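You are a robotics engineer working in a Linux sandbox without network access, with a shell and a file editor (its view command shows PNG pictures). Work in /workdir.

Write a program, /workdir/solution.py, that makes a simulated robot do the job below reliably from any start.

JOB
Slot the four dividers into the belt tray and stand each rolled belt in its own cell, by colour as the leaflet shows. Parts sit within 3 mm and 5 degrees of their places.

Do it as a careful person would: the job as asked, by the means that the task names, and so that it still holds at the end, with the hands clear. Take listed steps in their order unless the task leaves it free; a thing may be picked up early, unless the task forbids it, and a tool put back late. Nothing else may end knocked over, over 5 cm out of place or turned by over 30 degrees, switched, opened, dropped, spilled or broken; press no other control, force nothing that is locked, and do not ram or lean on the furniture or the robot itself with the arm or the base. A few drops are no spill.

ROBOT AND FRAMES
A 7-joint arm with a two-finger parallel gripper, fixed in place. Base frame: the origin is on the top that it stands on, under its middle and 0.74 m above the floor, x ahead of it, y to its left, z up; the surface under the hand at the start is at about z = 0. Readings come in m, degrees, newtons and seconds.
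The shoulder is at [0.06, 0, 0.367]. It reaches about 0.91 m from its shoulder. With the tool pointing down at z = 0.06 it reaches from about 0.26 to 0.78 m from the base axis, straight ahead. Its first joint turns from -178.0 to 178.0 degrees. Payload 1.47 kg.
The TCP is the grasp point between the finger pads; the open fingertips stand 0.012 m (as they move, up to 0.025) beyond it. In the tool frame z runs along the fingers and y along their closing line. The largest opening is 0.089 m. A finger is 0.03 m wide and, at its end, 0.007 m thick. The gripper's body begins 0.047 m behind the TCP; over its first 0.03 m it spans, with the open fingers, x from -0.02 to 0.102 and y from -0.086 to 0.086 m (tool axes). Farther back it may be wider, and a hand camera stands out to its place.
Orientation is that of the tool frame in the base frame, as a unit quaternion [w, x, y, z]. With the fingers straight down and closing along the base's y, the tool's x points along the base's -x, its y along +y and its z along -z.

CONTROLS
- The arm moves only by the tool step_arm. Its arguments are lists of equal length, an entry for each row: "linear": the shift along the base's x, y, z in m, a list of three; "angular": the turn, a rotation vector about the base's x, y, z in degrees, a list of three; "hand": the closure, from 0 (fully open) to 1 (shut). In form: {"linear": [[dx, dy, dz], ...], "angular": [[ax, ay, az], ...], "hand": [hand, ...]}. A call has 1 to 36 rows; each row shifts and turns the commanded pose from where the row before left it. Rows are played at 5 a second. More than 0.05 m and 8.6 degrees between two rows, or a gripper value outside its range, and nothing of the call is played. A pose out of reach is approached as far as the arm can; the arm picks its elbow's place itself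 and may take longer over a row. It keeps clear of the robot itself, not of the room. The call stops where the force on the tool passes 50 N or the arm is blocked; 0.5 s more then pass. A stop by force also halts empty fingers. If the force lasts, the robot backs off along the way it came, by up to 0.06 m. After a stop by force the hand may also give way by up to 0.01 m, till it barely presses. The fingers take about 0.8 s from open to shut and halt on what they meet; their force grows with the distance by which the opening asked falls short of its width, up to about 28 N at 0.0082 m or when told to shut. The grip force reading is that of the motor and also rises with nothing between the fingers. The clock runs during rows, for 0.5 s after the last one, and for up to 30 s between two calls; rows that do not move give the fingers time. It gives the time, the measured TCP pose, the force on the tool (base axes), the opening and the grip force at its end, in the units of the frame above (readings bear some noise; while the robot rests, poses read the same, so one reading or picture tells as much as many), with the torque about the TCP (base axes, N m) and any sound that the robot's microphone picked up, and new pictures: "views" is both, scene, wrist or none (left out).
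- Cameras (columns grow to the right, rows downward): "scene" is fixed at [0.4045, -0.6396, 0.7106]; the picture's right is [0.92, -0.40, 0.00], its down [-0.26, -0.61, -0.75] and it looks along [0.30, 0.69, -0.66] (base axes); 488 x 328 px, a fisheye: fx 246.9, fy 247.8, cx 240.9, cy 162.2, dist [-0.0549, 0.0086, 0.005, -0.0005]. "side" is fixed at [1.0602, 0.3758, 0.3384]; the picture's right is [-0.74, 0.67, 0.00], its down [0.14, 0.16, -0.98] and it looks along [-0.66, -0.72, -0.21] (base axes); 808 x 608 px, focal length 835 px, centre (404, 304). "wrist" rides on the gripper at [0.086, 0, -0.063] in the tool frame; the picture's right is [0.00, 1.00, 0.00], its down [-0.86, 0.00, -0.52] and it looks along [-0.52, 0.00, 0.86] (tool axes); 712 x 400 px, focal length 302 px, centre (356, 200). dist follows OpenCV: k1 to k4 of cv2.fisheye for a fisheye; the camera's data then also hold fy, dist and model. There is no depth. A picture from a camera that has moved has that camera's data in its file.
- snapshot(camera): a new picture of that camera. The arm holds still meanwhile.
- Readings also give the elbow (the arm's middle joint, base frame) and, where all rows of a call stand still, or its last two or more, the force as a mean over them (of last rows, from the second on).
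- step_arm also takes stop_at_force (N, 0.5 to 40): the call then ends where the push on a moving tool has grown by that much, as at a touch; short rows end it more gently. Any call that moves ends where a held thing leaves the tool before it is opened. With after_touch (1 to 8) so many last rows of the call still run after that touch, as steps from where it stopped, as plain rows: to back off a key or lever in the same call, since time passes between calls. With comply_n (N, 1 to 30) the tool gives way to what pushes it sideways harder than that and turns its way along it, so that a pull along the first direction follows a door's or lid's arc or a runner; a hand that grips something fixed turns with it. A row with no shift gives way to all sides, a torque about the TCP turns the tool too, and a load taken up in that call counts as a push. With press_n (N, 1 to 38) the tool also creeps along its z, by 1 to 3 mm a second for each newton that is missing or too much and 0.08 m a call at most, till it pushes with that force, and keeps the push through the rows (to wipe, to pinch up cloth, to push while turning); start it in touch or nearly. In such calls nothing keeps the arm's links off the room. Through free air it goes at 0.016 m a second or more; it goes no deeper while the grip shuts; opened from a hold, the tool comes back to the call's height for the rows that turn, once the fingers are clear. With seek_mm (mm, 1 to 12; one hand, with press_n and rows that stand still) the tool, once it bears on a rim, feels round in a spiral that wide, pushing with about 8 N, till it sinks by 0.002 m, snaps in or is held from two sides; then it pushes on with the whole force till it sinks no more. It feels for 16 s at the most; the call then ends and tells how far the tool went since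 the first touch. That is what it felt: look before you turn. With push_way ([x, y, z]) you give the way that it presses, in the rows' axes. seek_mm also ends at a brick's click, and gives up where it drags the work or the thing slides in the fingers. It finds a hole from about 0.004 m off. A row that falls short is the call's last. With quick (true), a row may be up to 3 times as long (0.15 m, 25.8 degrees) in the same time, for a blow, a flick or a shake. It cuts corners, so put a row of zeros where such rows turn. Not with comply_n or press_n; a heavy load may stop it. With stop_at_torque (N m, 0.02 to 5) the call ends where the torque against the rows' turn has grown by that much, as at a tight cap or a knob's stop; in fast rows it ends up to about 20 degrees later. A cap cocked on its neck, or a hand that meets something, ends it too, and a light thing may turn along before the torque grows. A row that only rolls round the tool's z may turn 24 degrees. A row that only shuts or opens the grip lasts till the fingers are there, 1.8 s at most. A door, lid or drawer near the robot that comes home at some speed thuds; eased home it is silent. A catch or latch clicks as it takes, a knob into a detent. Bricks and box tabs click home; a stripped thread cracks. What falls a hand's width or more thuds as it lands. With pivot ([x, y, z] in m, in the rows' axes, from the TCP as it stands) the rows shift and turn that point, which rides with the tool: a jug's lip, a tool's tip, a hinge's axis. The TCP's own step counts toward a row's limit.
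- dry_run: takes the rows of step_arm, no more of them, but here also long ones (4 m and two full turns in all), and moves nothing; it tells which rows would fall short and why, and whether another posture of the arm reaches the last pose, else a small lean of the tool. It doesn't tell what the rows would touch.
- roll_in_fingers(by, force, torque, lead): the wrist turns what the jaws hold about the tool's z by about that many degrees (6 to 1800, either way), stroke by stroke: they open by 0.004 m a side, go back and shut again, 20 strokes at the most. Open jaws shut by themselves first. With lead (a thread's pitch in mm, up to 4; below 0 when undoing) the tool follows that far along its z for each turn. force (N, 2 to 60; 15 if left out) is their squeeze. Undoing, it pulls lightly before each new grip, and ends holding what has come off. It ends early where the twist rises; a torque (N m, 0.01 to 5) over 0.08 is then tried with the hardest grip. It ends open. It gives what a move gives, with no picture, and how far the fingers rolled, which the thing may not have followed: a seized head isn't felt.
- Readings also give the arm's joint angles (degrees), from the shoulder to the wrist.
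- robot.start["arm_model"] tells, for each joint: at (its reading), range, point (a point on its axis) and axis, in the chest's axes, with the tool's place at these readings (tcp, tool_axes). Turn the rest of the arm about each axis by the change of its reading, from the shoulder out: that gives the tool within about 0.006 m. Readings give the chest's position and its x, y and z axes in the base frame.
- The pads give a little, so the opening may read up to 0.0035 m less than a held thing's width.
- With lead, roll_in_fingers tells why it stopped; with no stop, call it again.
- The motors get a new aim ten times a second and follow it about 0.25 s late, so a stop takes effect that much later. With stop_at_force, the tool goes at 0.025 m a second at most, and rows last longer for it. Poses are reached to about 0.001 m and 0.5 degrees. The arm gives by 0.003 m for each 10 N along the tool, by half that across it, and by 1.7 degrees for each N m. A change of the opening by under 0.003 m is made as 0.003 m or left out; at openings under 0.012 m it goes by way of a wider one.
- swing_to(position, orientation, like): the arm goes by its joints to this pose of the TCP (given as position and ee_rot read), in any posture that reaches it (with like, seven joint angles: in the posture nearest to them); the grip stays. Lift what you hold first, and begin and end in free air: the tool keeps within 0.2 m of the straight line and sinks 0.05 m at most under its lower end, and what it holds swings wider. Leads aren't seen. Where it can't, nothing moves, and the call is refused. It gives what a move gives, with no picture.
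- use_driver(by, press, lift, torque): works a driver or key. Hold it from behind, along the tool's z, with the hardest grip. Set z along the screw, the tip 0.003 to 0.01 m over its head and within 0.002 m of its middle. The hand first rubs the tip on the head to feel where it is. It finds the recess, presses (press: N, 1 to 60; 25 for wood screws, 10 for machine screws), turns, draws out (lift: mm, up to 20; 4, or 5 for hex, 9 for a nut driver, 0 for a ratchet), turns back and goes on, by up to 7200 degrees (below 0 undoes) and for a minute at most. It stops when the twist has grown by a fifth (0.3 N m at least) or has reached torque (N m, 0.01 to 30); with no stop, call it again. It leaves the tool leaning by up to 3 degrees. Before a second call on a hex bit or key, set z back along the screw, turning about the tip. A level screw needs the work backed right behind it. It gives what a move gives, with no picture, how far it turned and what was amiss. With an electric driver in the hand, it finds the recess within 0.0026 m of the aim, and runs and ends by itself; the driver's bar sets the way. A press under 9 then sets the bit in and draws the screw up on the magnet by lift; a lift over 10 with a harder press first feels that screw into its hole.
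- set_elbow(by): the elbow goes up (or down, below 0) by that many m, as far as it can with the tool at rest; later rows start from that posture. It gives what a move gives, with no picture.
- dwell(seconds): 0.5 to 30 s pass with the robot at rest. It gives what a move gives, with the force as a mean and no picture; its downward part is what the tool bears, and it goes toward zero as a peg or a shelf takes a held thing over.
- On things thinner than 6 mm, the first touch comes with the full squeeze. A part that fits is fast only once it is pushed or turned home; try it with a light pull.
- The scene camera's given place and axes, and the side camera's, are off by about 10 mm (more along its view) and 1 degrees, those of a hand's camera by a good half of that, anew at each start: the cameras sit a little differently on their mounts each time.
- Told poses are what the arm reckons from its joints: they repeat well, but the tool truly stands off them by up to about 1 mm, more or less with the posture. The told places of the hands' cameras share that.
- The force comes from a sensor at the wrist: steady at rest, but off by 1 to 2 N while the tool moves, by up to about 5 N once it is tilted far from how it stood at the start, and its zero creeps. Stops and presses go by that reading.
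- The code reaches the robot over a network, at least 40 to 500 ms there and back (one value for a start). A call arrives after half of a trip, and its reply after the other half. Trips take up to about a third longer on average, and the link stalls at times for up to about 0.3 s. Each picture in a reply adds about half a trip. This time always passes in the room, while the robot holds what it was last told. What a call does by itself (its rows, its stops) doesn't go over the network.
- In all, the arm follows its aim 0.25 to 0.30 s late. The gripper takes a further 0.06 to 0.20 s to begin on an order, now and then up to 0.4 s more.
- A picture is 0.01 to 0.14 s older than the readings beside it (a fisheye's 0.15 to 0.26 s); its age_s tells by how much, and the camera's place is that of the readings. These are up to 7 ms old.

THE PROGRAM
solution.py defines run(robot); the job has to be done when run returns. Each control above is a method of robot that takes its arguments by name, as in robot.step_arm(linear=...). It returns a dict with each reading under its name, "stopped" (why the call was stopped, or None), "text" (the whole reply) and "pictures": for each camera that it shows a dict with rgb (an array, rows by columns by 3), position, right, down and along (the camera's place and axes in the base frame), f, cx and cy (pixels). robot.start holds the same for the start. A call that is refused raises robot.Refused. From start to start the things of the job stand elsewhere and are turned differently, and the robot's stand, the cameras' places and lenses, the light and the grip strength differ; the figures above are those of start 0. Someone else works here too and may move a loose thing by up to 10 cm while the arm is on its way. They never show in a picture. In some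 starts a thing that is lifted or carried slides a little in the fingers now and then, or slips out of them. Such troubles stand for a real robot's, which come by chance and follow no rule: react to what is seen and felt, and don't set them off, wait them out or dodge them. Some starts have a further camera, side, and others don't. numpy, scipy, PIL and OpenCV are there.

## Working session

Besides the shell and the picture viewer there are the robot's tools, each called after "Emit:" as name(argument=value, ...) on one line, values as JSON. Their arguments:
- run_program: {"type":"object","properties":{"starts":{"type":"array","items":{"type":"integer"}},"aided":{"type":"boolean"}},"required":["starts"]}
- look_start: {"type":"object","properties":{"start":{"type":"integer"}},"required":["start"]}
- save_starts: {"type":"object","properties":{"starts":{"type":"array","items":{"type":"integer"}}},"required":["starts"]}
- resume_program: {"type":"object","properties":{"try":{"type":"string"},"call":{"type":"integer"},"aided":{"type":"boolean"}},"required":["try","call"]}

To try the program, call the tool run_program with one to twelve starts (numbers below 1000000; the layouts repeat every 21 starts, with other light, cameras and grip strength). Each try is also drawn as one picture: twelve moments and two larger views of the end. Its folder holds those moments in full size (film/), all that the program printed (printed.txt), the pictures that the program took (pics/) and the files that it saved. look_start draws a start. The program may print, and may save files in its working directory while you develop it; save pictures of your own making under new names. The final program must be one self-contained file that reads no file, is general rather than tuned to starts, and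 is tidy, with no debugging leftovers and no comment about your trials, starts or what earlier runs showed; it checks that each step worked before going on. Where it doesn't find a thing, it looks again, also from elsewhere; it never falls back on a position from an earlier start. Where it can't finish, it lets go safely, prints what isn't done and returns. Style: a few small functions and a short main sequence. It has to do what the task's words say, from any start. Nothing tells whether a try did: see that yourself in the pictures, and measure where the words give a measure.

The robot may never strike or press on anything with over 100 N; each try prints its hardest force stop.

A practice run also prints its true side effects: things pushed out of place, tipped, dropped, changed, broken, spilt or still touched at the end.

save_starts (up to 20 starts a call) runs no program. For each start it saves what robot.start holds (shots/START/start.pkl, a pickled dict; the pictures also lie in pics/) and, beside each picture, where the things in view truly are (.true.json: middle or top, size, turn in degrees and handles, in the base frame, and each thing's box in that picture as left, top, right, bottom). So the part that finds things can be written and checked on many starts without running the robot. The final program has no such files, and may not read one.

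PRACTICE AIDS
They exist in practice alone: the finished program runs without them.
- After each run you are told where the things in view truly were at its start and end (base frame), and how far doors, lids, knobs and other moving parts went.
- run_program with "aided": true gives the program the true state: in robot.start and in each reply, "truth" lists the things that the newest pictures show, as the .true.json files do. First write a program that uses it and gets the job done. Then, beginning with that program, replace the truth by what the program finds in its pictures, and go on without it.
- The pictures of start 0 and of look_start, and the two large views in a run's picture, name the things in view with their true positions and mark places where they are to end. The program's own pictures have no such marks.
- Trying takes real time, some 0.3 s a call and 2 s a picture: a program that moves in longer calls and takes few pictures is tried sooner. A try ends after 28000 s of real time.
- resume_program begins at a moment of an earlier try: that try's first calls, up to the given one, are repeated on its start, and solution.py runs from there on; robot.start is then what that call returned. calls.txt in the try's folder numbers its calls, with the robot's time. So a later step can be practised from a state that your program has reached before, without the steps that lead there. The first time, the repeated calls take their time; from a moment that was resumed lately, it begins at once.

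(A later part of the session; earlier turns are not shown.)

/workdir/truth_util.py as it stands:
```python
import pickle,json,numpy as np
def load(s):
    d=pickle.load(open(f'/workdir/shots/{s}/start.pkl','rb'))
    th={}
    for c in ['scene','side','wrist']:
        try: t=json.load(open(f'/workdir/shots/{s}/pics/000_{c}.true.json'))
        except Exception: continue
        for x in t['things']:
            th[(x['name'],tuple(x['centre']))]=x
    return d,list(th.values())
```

View /workdir/runs/004_start1/film.png

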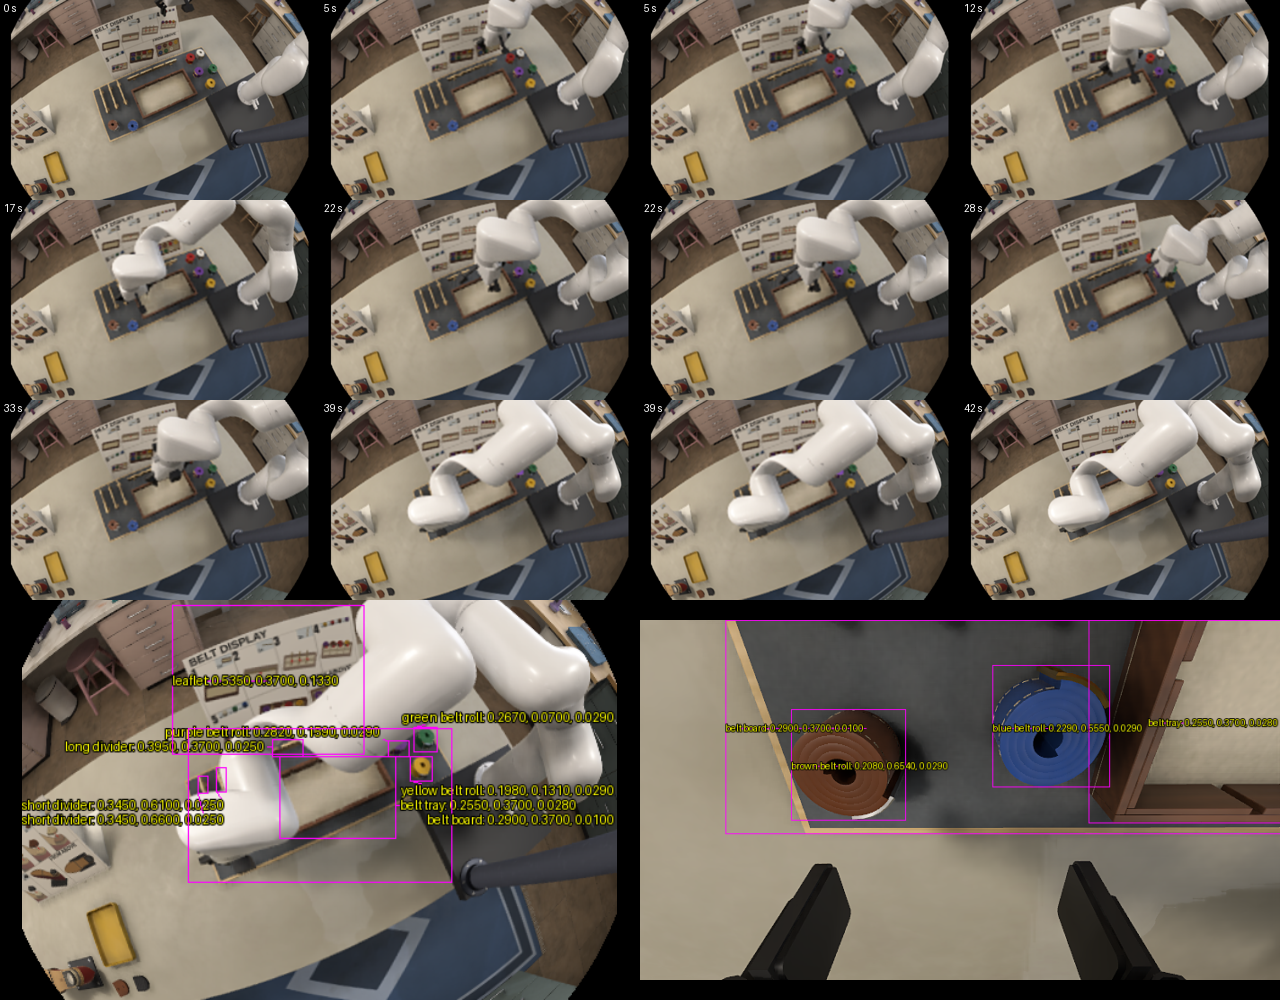

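```bash
cd /workdir; python3 -c "
from PIL import Image
import numpy as np
P='runs/004_start1/pics/%03d_wrist.png'
a=Image.open(P%4); a=a.rotate(180)
a.crop((130,60,600,400)).resize((1410,1020),Image.BICUBIC).save('v/a.png')
ims=[np.array(Image.open(P%i)) for i in (14,16,18,21,28,30,37,40)]
Image.fromarray(np.vstack([np.hstack(ims[i*2:i*2+2]) for i in range(4)])).save('v/b.png')
"; cat runs/004_start1/calls.txt | cut -c1-150 | head -8
```

```text
1 1.5 s step_arm
2 1.8 s snapshot
3 3.5 s step_arm
4 3.8 s snapshot
5 4.9 s step_arm
6 5.2 s snapshot
7 6.9 s step_arm
8 7.2 s snapshot
```

View /workdir/v/a.png

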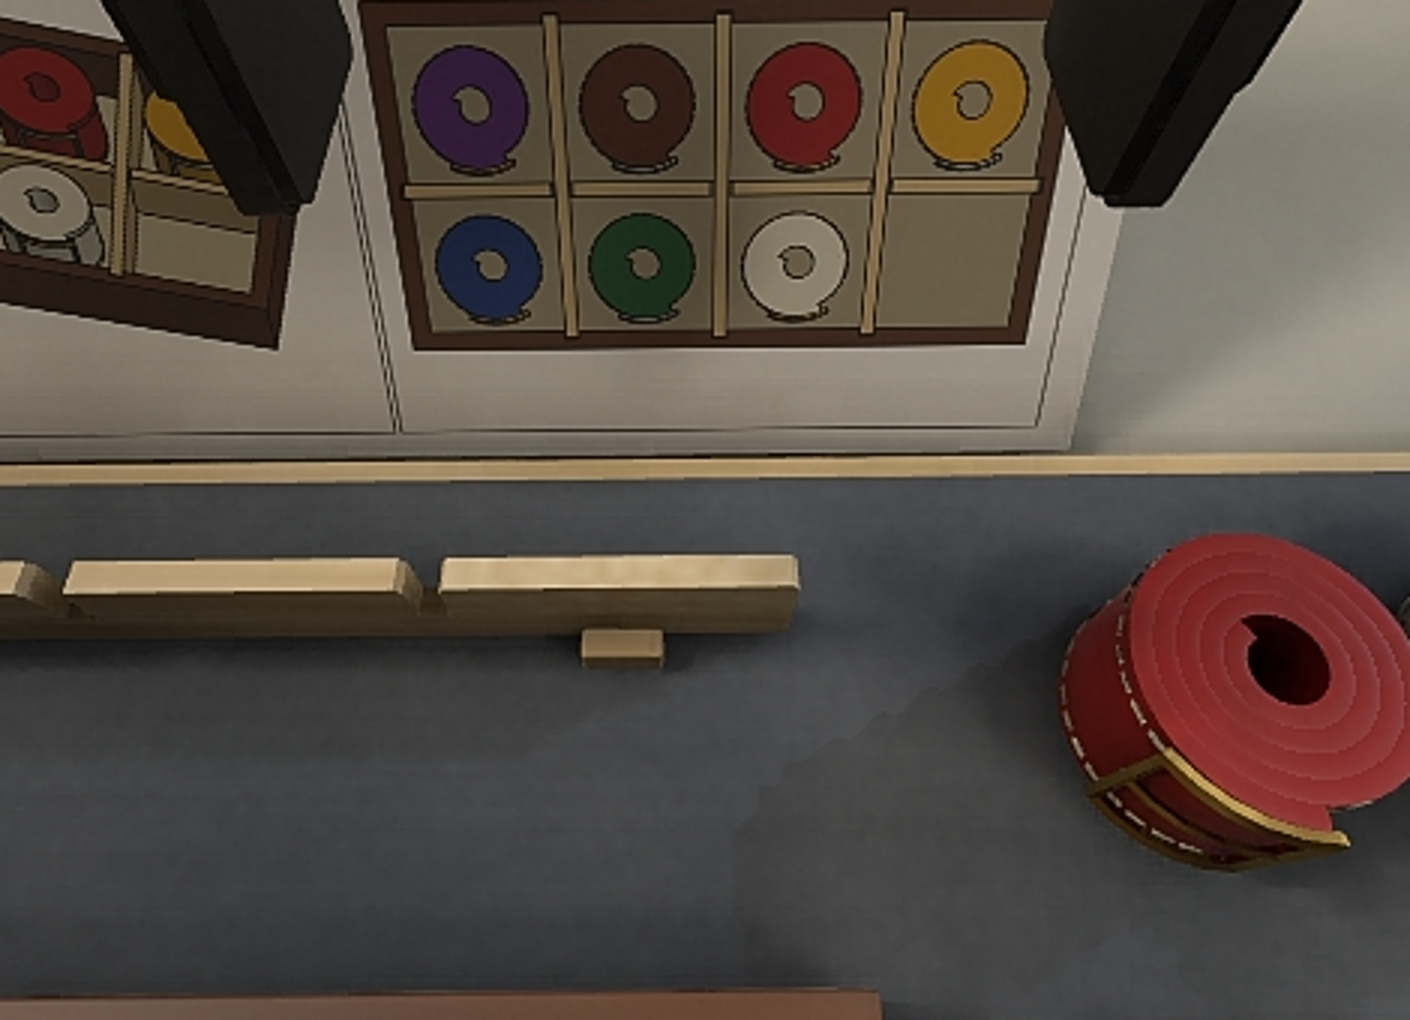

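View /workdir/v/b.png

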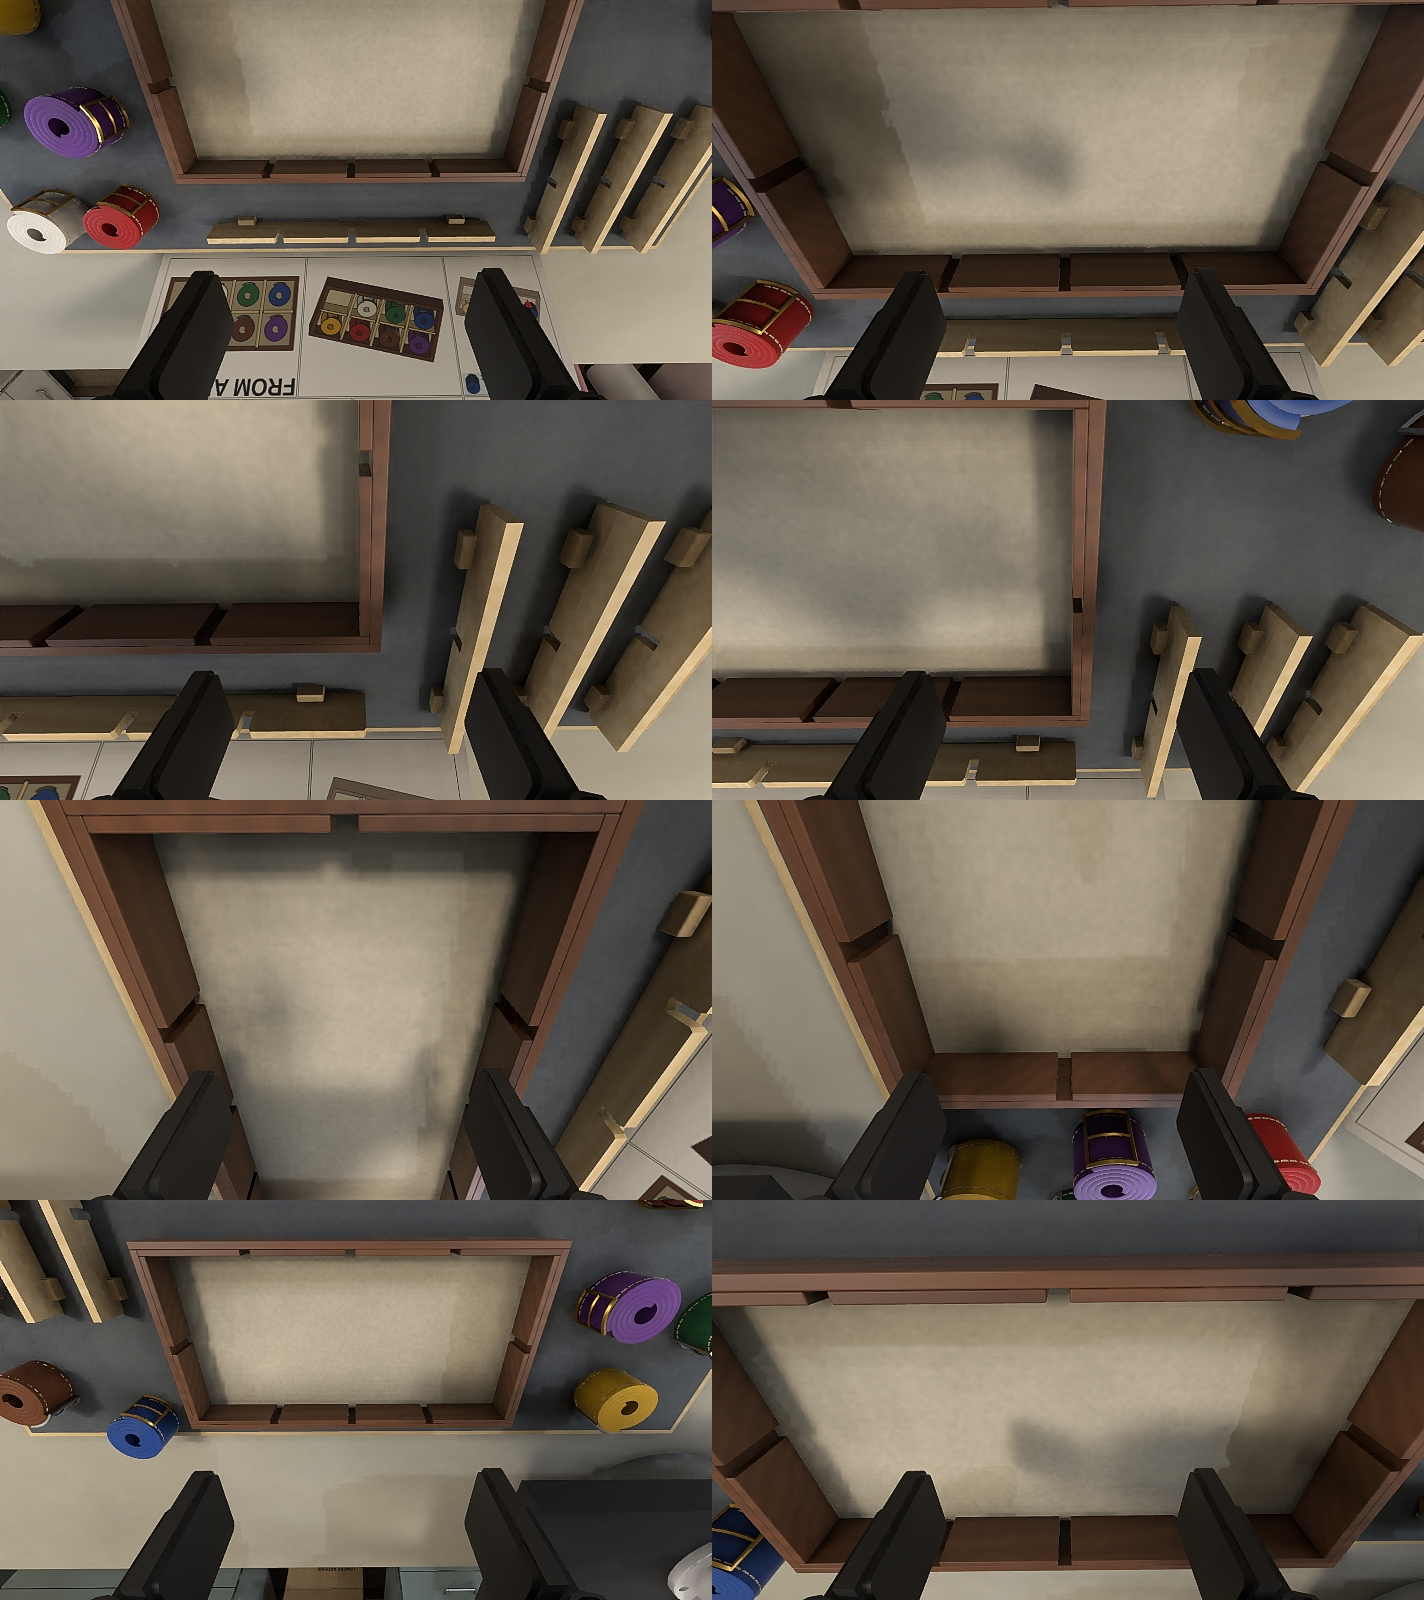

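```bash
cd /workdir; grep -E '^\[0\.' runs/004_start1/printed.txt | cut -c1-400 | sed "s/, 'would fall.*//; s/, 'every row.*//" | tail -8; python3 -c "
import pickle,numpy as np
from scipy.spatial.transform import Rotation as Rot
log=pickle.load(open('runs/004_start1/log.pkl','rb'))
for st,r in log[:8]:
    p=r['pictures']['wrist']; q=st['ee_rot']; R=Rot.from_quat([*q[1:],q[0]]).as_matrix()
    print(np.round(R.T@(p['position']-st['position']),4),np.round(R.T@p['along'],4),np.round(R.T@p['right'],4),p['age_s'])
from truth_util import *
print({(x['name'],tuple(x['foot_top_z']),tuple(x['size']),x['tilt']) for s in range(40) for x in load(s)[1] if 'roll' not in x['name'] or x['tilt']})
d=load(1)[0]; print(d['arm_model'])
"
```

```text
[0.345, 0.71, 0.035] 0 {'stopped': None, 'text': 'would fall short: row 1, 2 (row 1: the arm is stretched; short by 0.055 m and 0.0 degrees; no clear posture reaches the last pose from here)'
[0.345, 0.71, 0.035] 90 {'stopped': None, 'text': 'would fall short: row 1, 2 (row 1: the arm is stretched; short by 0.054 m and 21.0 degrees; no clear posture reaches the last pose from here; it does with the tool turned by [30.0, 0.0, 0.0] degrees about the base axes)'
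[0.198, 0.081, 0.04] 0 {'stopped': None, 'text': 'would fall short: row 2 (row 2: joint 2, 4 at its end (1 is at the shoulder); short by 0.121 m and 0.0 degrees; another posture of the arm reaches the last pose)'
[0.198, 0.081, 0.04] 90 {'stopped': None, 'text': 'would fall short: row 2 (row 2: joint 2, 4 at its end (1 is at the shoulder); short by 0.127 m and 0.0 degrees; no clear posture reaches the last pose from here; it does with the tool turned by [0.0, 30.0, 0.0] degrees about the base axes)'
[0.198, 0.131, 0.04] 0 {'stopped': None, 'text': 'every row is in reach'
[0.198, 0.131, 0.04] 90 {'stopped': None, 'text': "would fall short: row 2 (row 2: the arm would meet the robot's body; short by 0.034 m and 0.0 degrees; no clear posture reaches the last pose from here; it does with the tool turned by [0.0, 30.0, 0.0] degrees about the base axes)"
[0.267, 0.02, 0.04] 0 {'stopped': None, 'text': 'every row is in reach'
[0.267, 0.02, 0.04] 90 {'stopped': None, 'text': 'every row is in reach'
[ 0.0851  0.0002 -0.0642] [-0.5154  0.0014  0.8569] [ 1.5e-03  1.0e+00 -8.0e-04] 0.032
[ 0.0856  0.0004 -0.0643] [-5.183e-01 -5.000e-04  8.553e-01] [-4.e-04  1.e+00  4.e-04] 0.039
[ 0.0852  0.0007 -0.0643] [-5.163e-01 -8.000e-04  8.564e-01] [-3.e-04  1.e+00  7.e-04] 0.033
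[ 0.0862  0.0004 -0.0645] [-0.5168  0.0032  0.8561] [ 0.0012  1.     -0.003 ] 0.04
[ 0.0855  0.0005 -0.0645] [-5.180e-01  4.000e-04  8.554e-01] [ 6.e-04  1.e+00 -1.e-04] 0.041
[ 0.0848 -0.0002 -0.0642] [-5.166e-01 -7.000e-04  8.563e-01] [-5.e-04  1.e+00  6.e-04] 0.042
[ 0.0854  0.0004 -0.0643] [-0.517   0.0014  0.856 ] [ 0.0012  1.     -0.001 ] 0.035
[ 0.0853  0.0002 -0.0645] [-0.517 -0.     0.856] [-9.e-04  1.e+00 -5.e-04] 0.046
{('long divider', (0.011, 0.039), (0.277, 0.006, 0.028), 0), ('brown belt roll', (-0.001, 0.051), (0.051, 0.047, 0.035), 19), ('blue belt roll', (-0.002, 0.054), (0.051, 0.047, 0.035), 22), ('short divider', (0.011, 0.039), (0.139, 0.006, 0.028), 0), ('belt tray', (0.011, 0.045), (0.288, 0.15, 0.034), 0), ('leaflet', (0.0, 0.265), (0.42, 0.193, 0.265), 0), ('belt board', (0.0, 0.02), (0.68, 0.29, 0.02), 0), ('brown belt roll', (-0.001, 0.052), (0.051, 0.047, 0.035), 24), ('blue belt roll', (-0.003, 0.056), (0.051, 0.047, 0.035), 24), ('brown belt roll', (-0.002, 0.051), (0.051, 0.047, 0.035), 19), ('brown belt roll', (-0.002, 0.054), (0.051, 0.047, 0.035), 25)}
{'at': [14.52, 2.9, 14.21, 116.39, -0.83, 60.83, -150.86], 'range': [[-175.0, 175.0], [-116.0, 118.0], [-175.0, 175.0], [-3.0, 181.0], [-175.0, 175.0], [-95.0, 178.0], [-175.0, 175.0]], 'point': [[0.06, 0.0, 0.0], [0.06, 0.0, 0.0], [0.0743, 0.0037, 0.2927], [0.1203, 0.0289, 0.2901], [0.4151, 0.1918, 0.1907], [0.4151, 0.1918, 0.1907], [0.4815, 0.2288, 0.0936]], 'axis': [[0.0, 0.0, 1.0], [-0.2508, 0.968, 0.0], [0.0489, 0.0127, 0.9987], [-0.4804, 0.877, 0.0124], [0.7627, 0.4247, -0.4878], [-0.4866, 0.8736, -0.0003], [-0.0002, -0.0004, -1.0]], 'slides': [False, False, False, False, False, False, False], 'tcp': [0.4814, 0.2287, -0.0562], 'tool_axes': [[-1.0, 0.0004, 0.0002], [0.0004, 1.0, -0.0004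], [-0.0002, -0.0004, -1.0]]}
```

```bash
cd /workdir; cat > dev.py <<'EOF'
import numpy as np, pickle
from scipy.spatial.transform import Rotation as Rot
def down(psi,tilt=0):
    c,s=np.cos(np.radians(psi)),np.sin(np.radians(psi))
    R=np.array([[c,s,0],[s,-c,0],[0,0,-1.]])
    return R@Rot.from_euler('y',tilt,degrees=True).as_matrix()
def rpose(r):
    q=r['ee_rot']; return np.array(r['position']), Rot.from_quat([*q[1:],q[0]]).as_matrix()
class Arm:
    def __init__(s, robot):
        s.r=robot; s.last=robot.start; s.hand=0.0; s.log=[]; s.cmd=rpose(s.last)
    def go(s,p=None,R=None,hand=None,step=0.04,turn=8,still=0,tag='',**k):
        p0,R0=s.cmd
        p=p0 if p is None else np.array(p,float); R=R0 if R is None else R
        if hand is not None: s.hand=hand
        d=p-p0; w=Rot.from_matrix(R@R0.T).as_rotvec(degrees=True)
        n=int(max(1,np.ceil(np.linalg.norm(d)/step),np.ceil(np.linalg.norm(w)/turn)))
        z=[[0,0,0]]*still
        s.last=r=s.r.step_arm(linear=[(d/n).tolist()]*n+z,angular=[(w/n).tolist()]*n+z,hand=[s.hand]*(n+still),**k)
        p1,R1=rpose(r)
        s.cmd=(p,R) if not r['stopped'] else (p1,R1)
        extra=''
        if 'wrist' in r['pictures']:
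            c=r['pictures']['wrist']; extra=(np.round(R1.T@(c['position']-p1)*1000,1),np.round(R1.T@c['right'],4))
        print(tag,'t',r['time_s'],r['position'],'err',np.round((p1-p)*1000,1),np.round(Rot.from_matrix(R1@R.T).as_rotvec(degrees=True),2),'F',r['ft_force'],r['ft_torque'],'w',r['gripper_width'],r['grasp_force'],r['stopped'],extra)
        s.log.append(dict(r,tag=tag))
        return r
    def save(s): pickle.dump(s.log,open('log.pkl','wb'))
EOF
cat > solution.py <<'EOF'
import sys; sys.path.insert(0,'/workdir')
from dev import *
def run(robot):
    a=Arm(robot)
    a.go([0.36,0.30,0.25],down(180),views='wrist')
    for i in range(3): a.go(views='wrist')
    a.go([0.30,0.37,0.2],down(135),views='wrist')
    for i in range(2): a.go(views='wrist')
    a.go([0.255,0.37,0.1],down(90),still=2,views='wrist')
    for i in range(2): a.go(views='wrist')
    for i in range(4): a.go(a.cmd[0]+[0.0005,0,0],views='wrist')
    for h in (0,0.2,0.35,0.47,0.6,0.8,0.93,1.0):
        a.go([0.255,0.37,0.06],hand=h,still=4,views='wrist',tag='h%.2f'%h)
        r=a.go([0.255,0.37,0.01],step=0.003,stop_at_force=3,tag='touch')
        a.go(still=2,tag='rest')
    print(r['text'])
    a.go([0.255,0.37,0.1],hand=0)
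    a.save()
EOF
```

```text
(no output)
```

Emit:
run_program(starts=[1])

```text
start 1: the program ran to its end; ended at 68 s after 39 calls; force stops 0; side effects: none; picture: runs/005_start1/film.png
truly, at the start (base frame, m): long divider middle [0.395, 0.37, 0.025], turned -90.0 degrees; short divider middle [0.345, 0.56, 0.025], turned 0.0 degrees; short divider middle [0.345, 0.61, 0.025], turned 0.0 degrees; short divider middle [0.345, 0.66, 0.025], turned 0.0 degrees; purple belt roll middle [0.282, 0.159, 0.029], turned 121.0 degrees; brown belt roll middle [0.208, 0.654, 0.029], turned -125.0 degrees; red belt roll middle [0.373, 0.155, 0.029], turned 177.0 degrees; yellow belt roll middle [0.198, 0.131, 0.029], turned -173.0 degrees; blue belt roll middle [0.171, 0.569, 0.029], turned -2.0 degrees; green belt roll middle [0.267, 0.07, 0.029], turned -173.0 degrees; white belt roll middle [0.378, 0.085, 0.029], turned -168.0 degrees; leaflet middle [0.535, 0.37, 0.133], turned -90.0 degrees; belt board middle [0.29, 0.37, 0.01], turned -90.0 degrees; belt tray middle [0.255, 0.37, 0.028], turned -90.0 degrees
truly, at the end (base frame, m): long divider middle [0.395, 0.37, 0.025], turned -90.0 degrees; short divider middle [0.345, 0.56, 0.025], turned 0.0 degrees; short divider middle [0.345, 0.61, 0.025], turned 0.0 degrees; short divider middle [0.345, 0.66, 0.025], turned 0.0 degrees; purple belt roll middle [0.282, 0.159, 0.029], turned 121.0 degrees; brown belt roll middle [0.208, 0.654, 0.029], turned -125.0 degrees; red belt roll middle [0.373, 0.155, 0.029], turned 177.0 degrees; yellow belt roll middle [0.198, 0.131, 0.029], turned -173.0 degrees; blue belt roll middle [0.171, 0.569, 0.029], turned -2.0 degrees; green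 belt roll middle [0.267, 0.07, 0.029], turned -173.0 degrees; white belt roll middle [0.378, 0.085, 0.029], turned -168.0 degrees; belt tray middle [0.255, 0.37, 0.028], turned -90.0 degrees; belt board middle [0.29, 0.37, 0.01], turned -90.0 degrees; leaflet middle [0.535, 0.37, 0.133], turned -90.0 degrees
[0.02, -0.02, 0.0] w 0.0353 0.0 None 
h0.80 t 51.2 [0.2551, 0.3693, 0.0599] err [ 0.1 -0.7 -0.1] [0. 0. 0.] F [0.1, -0.1, -0.2] [0.01, 0.01, -0.01] w 0.018 0.1 None (array([ 86.7,   0.9, -64.2]), array([7.e-04, 1.e+00, 3.e-04]))
touch t 53.7 [0.2552, 0.3699, 0.0421] err [ 0.2 -0.1 32.1] [0. 0. 0.] F [-0.1, 0.0, 0.1] [0.01, -0.01, -0.01] w 0.018 0.2 stopped in row 8: the force on the tool changed by as much as was asked; the commanded pose now lies on the row's line, as far along as the tool got 
rest t 55.2 [0.2551, 0.3697, 0.0421] err [-0.1 -0.2  0. ] [0. 0. 0.] F [0.2, -0.1, 0.0] [0.01, 0.03, -0.01] w 0.018 0.0 None 
h0.93 t 57.0 [0.2542, 0.3698, 0.06] err [-0.8 -0.2  0. ] [0. 0. 0.] F [0.0, -0.2, -0.4] [0.03, 0.0, -0.01] w 0.0065 0.0 None (array([ 86.7,   1. , -64.2]), array([7.e-04, 1.e+00, 5.e-04]))
touch t 59.5 [0.2542, 0.3698, 0.042] err [-0.8 -0.2 32. ] [0. 0. 0.] F [-0.1, -0.1, -0.2] [0.03, -0.01, 0.0] w 0.0065 0.1 stopped in row 8: the force on the tool changed by as much as was asked; the commanded pose now lies on the row's line, as far along as the tool got 
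rest t 60.9 [0.2542, 0.3698, 0.042] err [0. 0. 0.] [0. 0. 0.] F [-0.4, -0.7, 1.6] [0.01, 0.01, -0.01] w 0.0065 0.0 None 
h1.00 t 62.7 [0.2555, 0.3697, 0.0594] err [ 0.5 -0.3 -0.6] [0. 0. 0.] F [0.0, -0.1, -0.1] [0.02, 0.0, 0.0] w 0.0 19.1 None (array([ 86.5,   1. , -64.1]), array([5.e-04, 1.e+00, 5.e-04]))
touch t 65.3 [0.2556, 0.3702, 0.0413] err [ 0.6  0.2 31.3] [0. 0. 0.] F [-0.2, -0.5, 1.1] [0.0, 0.03, 0.0] w 0.0 18.7 stopped in row 8: the force on the tool changed by as much as was asked; the commanded pose now lies on the row's line, as far along as the tool got 
rest t 66.7 [0.2556, 0.3701, 0.0413] err [ 0.  -0.1  0. ] [0. 0. 0.] F [-0.1, -0.2, 0.0] [0.03, 0.01, 0.0] w 0.0 19.2 None 
time_s: 65.3
position: [0.2556, 0.3702, 0.0413]
ee_rot: [0.0, 0.708, 0.706, 0.0]
ft_force: [-0.2, -0.5, 1.1]
ft_torque: [0.0, 0.03, 0.0]
gripper_width: 0.0
grasp_force: 18.7
joint angles: [45.9, 29.0, 12.7, 137.0, -23.0, 15.8, -10.6]
elbow: [0.182, 0.1419, 0.5981]
joints allow a turn about the tool's z of: [240.0, -190.0]
chest position: [-0.0002, 0.0001, 0.3669]
chest axes: [[1.0, 0.0, 0.0], [0.0, 1.0, 0.0], [0.0, 0.0, 1.0]]
stopped in row 8: the force on the tool changed by as much as was asked; the commanded pose now lies on the row's line, as far along as the tool got
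 t 67.9 [0.2543, 0.3685, 0.0993] err [-0.7 -1.5 -0.7] [-0.16  0.   -0.  ] F [0.4, 0.1, -0.3] [-0.01, 0.07, -0.01] w 0.0768 0.1 None
```

```bash
cd /workdir; sed 's/stopped in row.*got/TOUCH/; s/array//g' runs/005_start1/printed.txt | head -33 | cut -c1-230
```

```text
 t 1.5 [0.3599, 0.2995, 0.2497] err [-0.1 -0.5 -0.3] [-0.11 -0.11 -0.11] F [0.0, 0.1, -0.1] [0.0, 0.0, 0.0] w 0.0888 0.0 None (([ 85.3,   0.5, -64.2]), ([7.e-04, 1.e+00, 0.e+00]))
 t 2.6 [0.3597, 0.2995, 0.2497] err [-0.3 -0.5 -0.3] [0. 0. 0.] F [-0.1, 0.1, -0.1] [-0.01, -0.02, 0.0] w 0.0888 0.0 None (([ 85.3,   0.6, -64. ]), ([-1.e-03,  1.e+00,  6.e-04]))
 t 3.8 [0.3597, 0.2995, 0.2497] err [-0.3 -0.5 -0.3] [0. 0. 0.] F [-0.1, 0.1, -0.1] [-0.01, -0.01, 0.0] w 0.0888 0.1 None (([ 85.3,   0.6, -64. ]), ([-1.e-03,  1.e+00,  6.e-04]))
 t 4.9 [0.3597, 0.2995, 0.2497] err [-0.3 -0.5 -0.3] [0. 0. 0.] F [-0.1, 0.1, -0.1] [-0.01, -0.02, 0.0] w 0.0888 0.1 None (([ 85.3,   0.6, -64. ]), ([-9.e-04,  1.e+00,  6.e-04]))
 t 7.1 [0.2996, 0.37, 0.2004] err [-0.4  0.   0.4] [-0.04 -0.11 -0.18] F [-0.3, 0.2, -0.2] [-0.03, -0.05, 0.0] w 0.0888 0.0 None (([ 85.7,   0.6, -64.4]), ([-7.e-04,  1.e+00, -1.e-04]))
 t 8.2 [0.2997, 0.3696, 0.2005] err [-0.3 -0.4  0.5] [ 0.11 -0.04 -0.13] F [0.0, -0.2, 0.0] [0.03, 0.0, 0.0] w 0.0888 0.1 None (([ 85.9,   0.8, -64.1]), ([9.e-04, 1.e+00, 9.e-04]))
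 t 9.4 [0.2997, 0.3697, 0.2005] err [-0.3 -0.3  0.5] [ 0.11 -0.04 -0.13] F [0.0, -0.1, 0.0] [0.01, 0.0, 0.0] w 0.0888 0.0 None (([ 85.8,   0.7, -64.1]), ([1.0000e-03, 1.0001e+00, 9.0000e-04]))
 t 11.9 [0.255, 0.3698, 0.1001] err [ 0.  -0.2  0.1] [-0.08  0.08 -0.16] F [-0.1, 0.1, 0.0] [-0.01, -0.01, 0.0] w 0.0888 0.1 None (([ 86.4,   0.9, -64.2]), ([3.0e-04, 1.0e+00, 1.1e-03]))
 t 13.0 [0.255, 0.3698, 0.1002] err [ 0.  -0.2  0.2] [ 0.    0.16 -0.16] F [-0.2, 0.2, 0.0] [-0.03, -0.02, 0.0] w 0.0888 0.0 None (([ 86.5,   0.8, -64.1]), ([ 9.e-04,  1.e+00, -4.e-04]))
 t 14.1 [0.255, 0.3698, 0.1001] err [ 0.  -0.2  0.1] [-0.08  0.08 -0.16] F [0.0, 0.0, 0.0] [-0.01, 0.0, 0.0] w 0.0888 0.1 None (([ 86.4,   0.9, -64.3]), ([9.e-04, 1.e+00, 1.e-03]))
 t 15.2 [0.255, 0.3698, 0.1001] err [-0.5 -0.2  0.1] [-0.08  0.08 -0.16] F [0.0, 0.2, 0.0] [-0.03, 0.0, 0.0] w 0.0888 0.1 None (([ 86.4,   0.9, -64.3]), ([9.e-04, 1.e+00, 1.e-03]))
 t 16.4 [0.2568, 0.3703, 0.1002] err [0.8 0.3 0.2] [ 0.    0.16 -0.16] F [-0.2, 0.0, 0.2] [-0.01, -0.02, -0.01] w 0.0888 0.0 None (([ 86.6,   0.6, -64.3]), ([ 5.e-04,  1.e+00, -9.e-04]))
 t 17.5 [0.2566, 0.3702, 0.1001] err [0.1 0.2 0.1] [-0.08  0.08 -0.16] F [-0.1, 0.0, 0.1] [-0.01, -0.02, -0.01] w 0.0888 0.1 None (([ 86.5,   0.6, -64.4]), ([8.e-04, 1.e+00, 6.e-04]))
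 t 18.6 [0.2566, 0.3702, 0.1001] err [-0.4  0.2  0.1] [-0.08  0.08 -0.16] F [-0.3, -0.1, 0.1] [0.01, -0.04, -0.01] w 0.0888 0.1 None (([ 86.5,   0.6, -64.4]), ([8.e-04, 1.e+00, 6.e-04]))
h0.00 t 20.8 [0.2546, 0.3697, 0.0595] err [-0.4 -0.3 -0.5] [-0.08  0.08 -0.16] F [-0.2, 0.0, -0.1] [0.0, -0.02, 0.0] w 0.0888 0.0 None (([ 86.6,   0.7, -64.3]), ([9.e-04, 1.e+00, 1.e-03]))
touch t 24.2 [0.2552, 0.3702, 0.0291] err [ 0.2  0.2 19.1] [ 0.    0.16 -0.16] F [-0.6, -0.3, 1.8] [-0.02, -0.12, -0.04] w 0.0888 0.6 TOUCH 
rest t 25.6 [0.2552, 0.3702, 0.0291] err [0. 0. 0.] [0. 0. 0.] F [-0.3, 0.2, 0.6] [0.0, -0.05, 0.0] w 0.0888 0.0 None 
h0.20 t 27.4 [0.254, 0.3698, 0.06] err [-1.  -0.2  0. ] [0. 0. 0.] F [0.0, 0.1, -0.1] [-0.01, 0.01, -0.01] w 0.0708 0.0 None (([ 86.5,   1. , -64. ]), ([ 0.0011,  1.    , -0.0012]))
touch t 30.5 [0.2548, 0.3699, 0.0354] err [-0.2 -0.1 25.4] [-0.   -0.16  0.  ] F [-0.3, 0.0, 0.0] [0.01, -0.03, -0.01] w 0.0708 0.0 TOUCH 
rest t 31.9 [0.2548, 0.3699, 0.0353] err [ 0.   0.  -0.1] [0. 0. 0.] F [0.0, -0.1, 0.5] [0.0, -0.06, -0.02] w 0.0713 0.2 None 
h0.35 t 33.6 [0.2551, 0.3698, 0.0597] err [ 0.1 -0.2 -0.3] [0. 0. 0.] F [-0.1, 0.2, -0.2] [-0.04, -0.01, 0.0] w 0.0581 0.0 None (([ 86.3,   0.9, -64. ]), ([8.e-04, 1.e+00, 5.e-04]))
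touch t 36.4 [0.2547, 0.3701, 0.0383] err [-0.3  0.1 28.3] [0. 0. 0.] F [-0.3, -0.2, 1.5] [-0.03, -0.01, 0.0] w 0.0581 0.1 TOUCH 
rest t 37.8 [0.2546, 0.3701, 0.0383] err [-0.1  0.   0. ] [0. 0. 0.] F [-0.1, 0.3, 0.0] [-0.04, 0.0, 0.0] w 0.0581 0.0 None 
h0.47 t 39.6 [0.2555, 0.3698, 0.0596] err [ 0.5 -0.2 -0.4] [0. 0. 0.] F [-0.2, 0.2, -0.2] [-0.03, -0.04, 0.0] w 0.0473 0.0 None (([ 86.6,   1. , -64.4]), ([9.e-04, 1.e+00, 4.e-04]))
touch t 42.3 [0.2559, 0.3702, 0.0401] err [ 0.9  0.2 30.1] [0. 0. 0.] F [-0.2, -1.0, 2.4] [0.01, 0.01, 0.0] w 0.0473 0.0 TOUCH 
rest t 43.7 [0.2559, 0.3701, 0.0401] err [ 0.  -0.1  0. ] [0. 0. 0.] F [-0.1, -0.3, 0.1] [0.04, -0.01, -0.01] w 0.0473 0.0 None 
h0.60 t 45.5 [0.2542, 0.3695, 0.06] err [-0.8 -0.5  0. ] [0. 0. 0.] F [-0.2, 0.0, -0.2] [0.0, -0.03, -0.01] w 0.0353 0.1 None (([ 86.4,   0.7, -64.1]), ([9.e-04, 1.e+00, 2.e-04]))
touch t 48.0 [0.2544, 0.3701, 0.0414] err [-0.6  0.1 31.4] [0. 0. 0.] F [-0.1, 0.1, 0.2] [-0.01, -0.01, 0.01] w 0.0353 0.0 TOUCH 
rest t 49.4 [0.2544, 0.3699, 0.0414] err [ 0.  -0.2  0. ] [0. 0. 0.] F [-0.1, -0.1, 0.2] [0.02, -0.02, 0.0] w 0.0353 0.0 None 
h0.80 t 51.2 [0.2551, 0.3693, 0.0599] err [ 0.1 -0.7 -0.1] [0. 0. 0.] F [0.1, -0.1, -0.2] [0.01, 0.01, -0.01] w 0.018 0.1 None (([ 86.7,   0.9, -64.2]), ([7.e-04, 1.e+00, 3.e-04]))
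touch t 53.7 [0.2552, 0.3699, 0.0421] err [ 0.2 -0.1 32.1] [0. 0. 0.] F [-0.1, 0.0, 0.1] [0.01, -0.01, -0.01] w 0.018 0.2 TOUCH 
rest t 55.2 [0.2551, 0.3697, 0.0421] err [-0.1 -0.2  0. ] [0. 0. 0.] F [0.2, -0.1, 0.0] [0.01, 0.03, -0.01] w 0.018 0.0 None 
h0.93 t 57.0 [0.2542, 0.3698, 0.06] err [-0.8 -0.2  0. ] [0. 0. 0.] F [0.0, -0.2, -0.4] [0.03, 0.0, -0.01] w 0.0065 0.0 None (([ 86.7,   1. , -64.2]), ([7.e-04, 1.e+00, 5.e-04]))
```

```bash
cd /workdir; cat > cal0.py <<'EOF'
import pickle,numpy as np,cv2,sys
from scipy.spatial.transform import Rotation as Rot
from scipy.optimize import least_squares
from scipy.ndimage import map_coordinates, gaussian_filter1d
log=pickle.load(open('runs/004_start1/log.pkl','rb'))
pics=[r['pictures']['wrist'] for st,r in log]
tools=[st for st,r in log]
use=[0,5,6,7,8,9,10,11,12,13,14,15,16,17]
def cam(p,d):
    R=np.stack([p['right'],p['down'],p['along']],1); U,_,V=np.linalg.svd(R); R=U@V
    return p['position']+R@d[3:6], R@Rot.from_rotvec(d[:3]).as_matrix()
def proj(p,d,X):
    C,R=cam(p,d); q=(X-C)@R; f=p['f']*(1+d[6]); u=q[...,:2]/q[...,2:]
    u=u*(1+d[7]*(u**2).sum(-1,keepdims=True))
    return u*f+[p['cx']+d[8],p['cy']+d[9]], q[...,2]
def T(x):
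    a=x[12]; return np.array([x[10],x[11],0]),np.array([[np.cos(a),-np.sin(a),0],[np.sin(a),np.cos(a),0],[0,0,1]])
def model(x,C):
    # returns pts, tangent, outward(normal pointing away from brown), kind
    out=[]
    w=x[13]; zl=x[14]; zf=x[15]
    for ax in (0,1):
        for sg in (-1,1):
            h=[0.144,0.075]
            n=np.zeros(3); n[ax]=sg; t=np.zeros(3); t[1-ax]=1
            if C[ax]*sg<h[ax]:
                s=np.linspace(-1,1,40)*(h[1-ax]-0.004)
                out+= [(n*h[ax]+t*si+[0,0,0.045],t,n,0) for si in s]
            s=np.linspace(-1,1,40)*(h[1-ax]-0.02)
            top=C[ax]*sg>h[ax]-0.009
            out+= [(n*(h[ax]-w)+t*si+[0,0,zl if top else zf],t,-n,1 if top else 2) for si in s]
    return [np.array(a) for a in zip(*out)]
x=np.zeros(16); x[10:]=[0.255,0.37,-np.pi/2,0.009,0.045,0.017]
def measure(x,rad):
    M=[]
    for i in use:
        p=pics[i]; o,R=T(x); C,_=cam(p,x); Cl=R.T@(C-o)
        P,t,n,k=model(x,Cl)
        u,z=proj(p,x,P@R.T+o); u2,_=proj(p,x,(P+t*1e-3)@R.T+o); u3,_=proj(p,x,(P+n*1e-3)@R.T+o)
        e=u2-u; e/=np.linalg.norm(e,axis=1)[:,None]; N=np.stack([-e[:,1],e[:,0]],1); N*=np.sign(((u3-u)*N).sum(1))[:,None]
        s=np.arange(-rad-2,rad+2.01,0.25)
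        S=u[:,None,None]+N[:,None,None]*s[None,:,None,None]+e[:,None,None]*np.arange(-2,3)[None,None,:,None]
        im=p['rgb'].astype(np.float32)
        pr=cv2.remap(im,S[...,0].reshape(len(u),-1).astype(np.float32),S[...,1].reshape(len(u),-1).astype(np.float32),cv2.INTER_LINEAR).reshape(len(u),len(s),5,3).mean(2)
        g=gaussian_filter1d(pr,3,axis=1,order=1)*4
        sc=np.where((k==0)[:,None],g@[-1,0.3,0.7],g@[0.3,0.4,0.3])
        sc[:,:8]=0; sc[:,-8:]=0
        j=sc.argmax(1); m=sc.max(1)
        ok=(z>0.02)&(u[:,0]>rad+3)&(u[:,0]<709-rad)&(u[:,1]>rad+3)&(u[:,1]<397-rad)&(m>3)&(j>8)&(j<len(s)-9)
        ok&=~((u[:,1]>255)&((abs(u[:,0]-165)<85)|(abs(u[:,0]-540)<85)))
        M.append((i,Cl,ok,u+N*s[j][:,None],N,k))
    return M
def res(x,M):
    o,R=T(x); r=[]
    for i,Cl,ok,m,N,k in M:
        P=model(x,Cl)[0]; u,_=proj(pics[i],x,P[ok]@R.T+o); r.append(((u-m[ok])*N[ok]).sum(1))
    return r
if __name__=='__main__':
  for free in ([0,1,2,3,4,5,10,11,12],[0,1,2,3,4,5,10,11,12,13,14,15],[0,1,2,3,4,5,6,7,8,9,10,11,12,13,14,15]):
    for rad in ((20,12,6,3) if len(free)==9 else (4,3)):
        M=measure(x,rad)
        def f(y):
            z=x.copy(); z[free]=y; return np.concatenate(res(z,M))
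        s=least_squares(f,x[free],loss='cauchy',f_scale=rad/6,x_scale=0.01); x[free]=s.x
    print(np.degrees(x[:3]).round(2),(x[3:6]*1000).round(2),x[6:10].round(4),x[10:12].round(5),np.degrees(x[12]).round(2),x[13:].round(5),'mad',np.median(abs(s.fun)),len(s.fun))
    print([round(float(np.median(abs(r))),2) for r in res(x,M)])
    if len(free)==12: np.save('x0.npy',x)
EOF
time python3 cal0.py
```

```text
[-0.28  0.08  0.61] [ 2.99 -1.36 -1.33] [0. 0. 0. 0.] [0.25583 0.37001] -90.08 [0.009 0.045 0.017] mad 0.2587363652880059 2176
[0.18, 0.23, 0.47, 0.24, 0.41, 0.25, 0.21, 0.38, 0.72, 0.28, 0.26, 0.26, 0.47, 0.46]
[-0.31  0.09  0.62] [ 2.88 -1.35 -1.54] [0. 0. 0. 0.] [0.25585 0.37   ] -90.1 [0.00902 0.0448  0.01767] mad 0.24055495825237327 2183
[0.03, 0.24, 0.25, 0.21, 0.23, 0.24, 0.24, 0.24, 0.27, 0.44, 0.25, 0.24, 0.25, 0.28]
[-0.18  0.04  0.62] [ 2.87 -1.38 -1.28] [-1.900e-03  6.000e-04 -4.067e-01 -7.860e-01] [0.25585 0.37001] -90.1 [0.00892 0.04507 0.01758] mad 0.22729064828250878 2185
[0.02, 0.23, 0.23, 0.21, 0.24, 0.22, 0.04, 0.23, 0.23, 0.46, 0.19, 0.03, 0.23, 0.28]
real	0m12.448s
user	0m16.210s
sys	0m0.247s
```

```bash
cd /workdir; cat > rect0.py <<'EOF'
from cal0 import *
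from PIL import Image
x=np.load('x0.npy'); o,R=T(x)
def rect(i,org,ex,ey,w,h,res=0.0001,grid=0.005):
    a,b=np.meshgrid(np.arange(-w/2,w/2,res),np.arange(h/2,-h/2,-res))
    X=np.array(org)+a[...,None]*np.array(ex)+b[...,None]*np.array(ey)
    u,_=proj(pics[i],x,X@R.T+o)
    im=cv2.remap(pics[i]['rgb'],u[...,0].astype(np.float32),u[...,1].astype(np.float32),cv2.INTER_CUBIC)
    im=(255*(im/255.)**0.65).astype(np.uint8)
    for gx in np.arange(-int(w/2/grid),int(w/2/grid)+1)*grid:
        for gy in np.arange(-int(h/2/grid),int(h/2/grid)+1)*grid:
            cv2.circle(im,(int(round((gx+w/2)/res)),int(round((h/2-gy)/res))),1 if abs(gx)+abs(gy)>1e-9 else 3,(0,255,255),-1)
    return im
if __name__=='__main__':
    W=H=0.04
    ims=[rect(11,[-0.14,0,0.045],[1,0,0],[0,1,0],W,H),
    rect(16,[0,0.07,0.045],[1,0,0],[0,1,0],W,H),
    rect(12,[0.135,0,0.03],[0,1,0],[0,0,1],W,H),
    rect(6,[0,0.066,0.03],[1,0,0],[0,0,1],W,H),
    rect(3,[0,0.137,0.025],[1,0,0],[0,0,1],W,H),
    rect(1,[0.069,0.137,0.025],[1,0,0],[0,0,1],W,H),
    rect(7,[-0.13,0.137,0.025],[1,0,0],[0,0,1],W,H),
    rect(1,[0.069,0.14,0.039],[1,0,0],[0,1,0],W,H),
    rect(7,[-0.237,0.09,0.025],[0,1,0],[0,0,1],W,H),
    rect(7,[-0.237,0.03,0.025],[0,1,0],[0,0,1],W,H),
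    rect(16,[0.069,0.07,0.045],[1,0,0],[0,1,0],W,H),
    rect(7,[-0.19,0.03,0.039],[1,0,0],[0,1,0],W,H),
    ]
    ims=[i[:400,:400] for i in ims]
    Image.fromarray(np.vstack([np.hstack(ims[i*4:i*4+4]) for i in range(3)])).save('v/a.png')
EOF
python3 rect0.py
```

```text
(no output)
```

View /workdir/v/a.png

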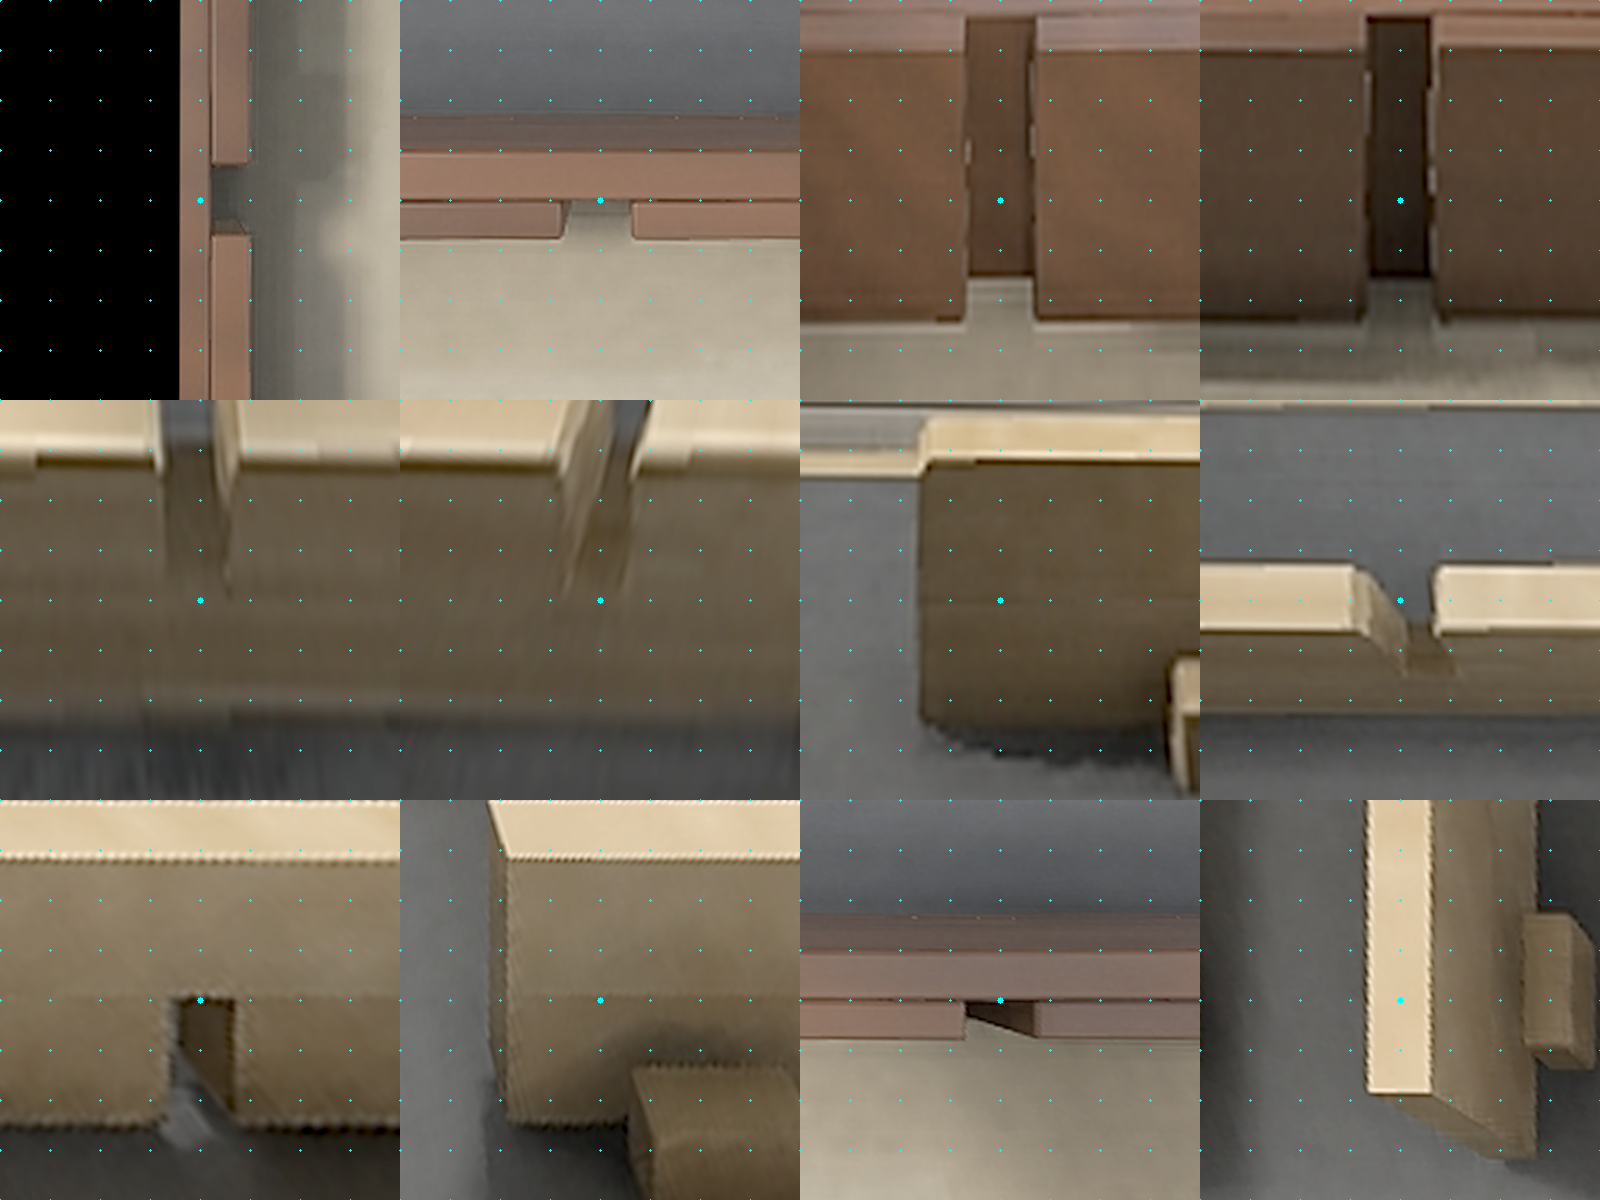

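```bash
cd /workdir; cat > rect1.py <<'EOF'
from rect0 import *
def rw(i,org,yaw,w,res=0.00016,grid=0.005):
    a=np.radians(yaw); ex=R.T@[np.cos(a),np.sin(a),0]; ey=R.T@[-np.sin(a),np.cos(a),0]
    return rect(i,R.T@(np.array(org)+[0.0008,0,0]-o),ex,ey,w,w,res,grid)
ims=[rw(1,[0.373,0.155,0.046],177,0.064),rw(4,[0.378,0.085,0.046],-168,0.064),rw(4,[0.373,0.155,0.046],177,0.064),rw(13,[0.282,0.159,0.046],121,0.064),
rw(13,[0.198,0.131,0.046],-173,0.064),rw(18,[0.208,0.654,0.046],-125,0.064),rw(18,[0.229,0.555,0.046],-1,0.064),rw(13,[0.267,0.07,0.046],-173,0.064)]
ims=[i[:400,:400] for i in ims]
top=np.vstack([np.hstack(ims[i*4:i*4+4]) for i in range(2)])
b=[rect(i,R.T@(np.array([0.1,0.1,0.1])-o),R.T@[1,0,0],R.T@[0,1,0],0.4,0.25,0.0005,0.02)[:500,:800] for i in (13,15)]
Image.fromarray(np.vstack([top,np.hstack(b)])).save('v/a.png')
EOF
python3 rect1.py
```

```text
(no output)
```

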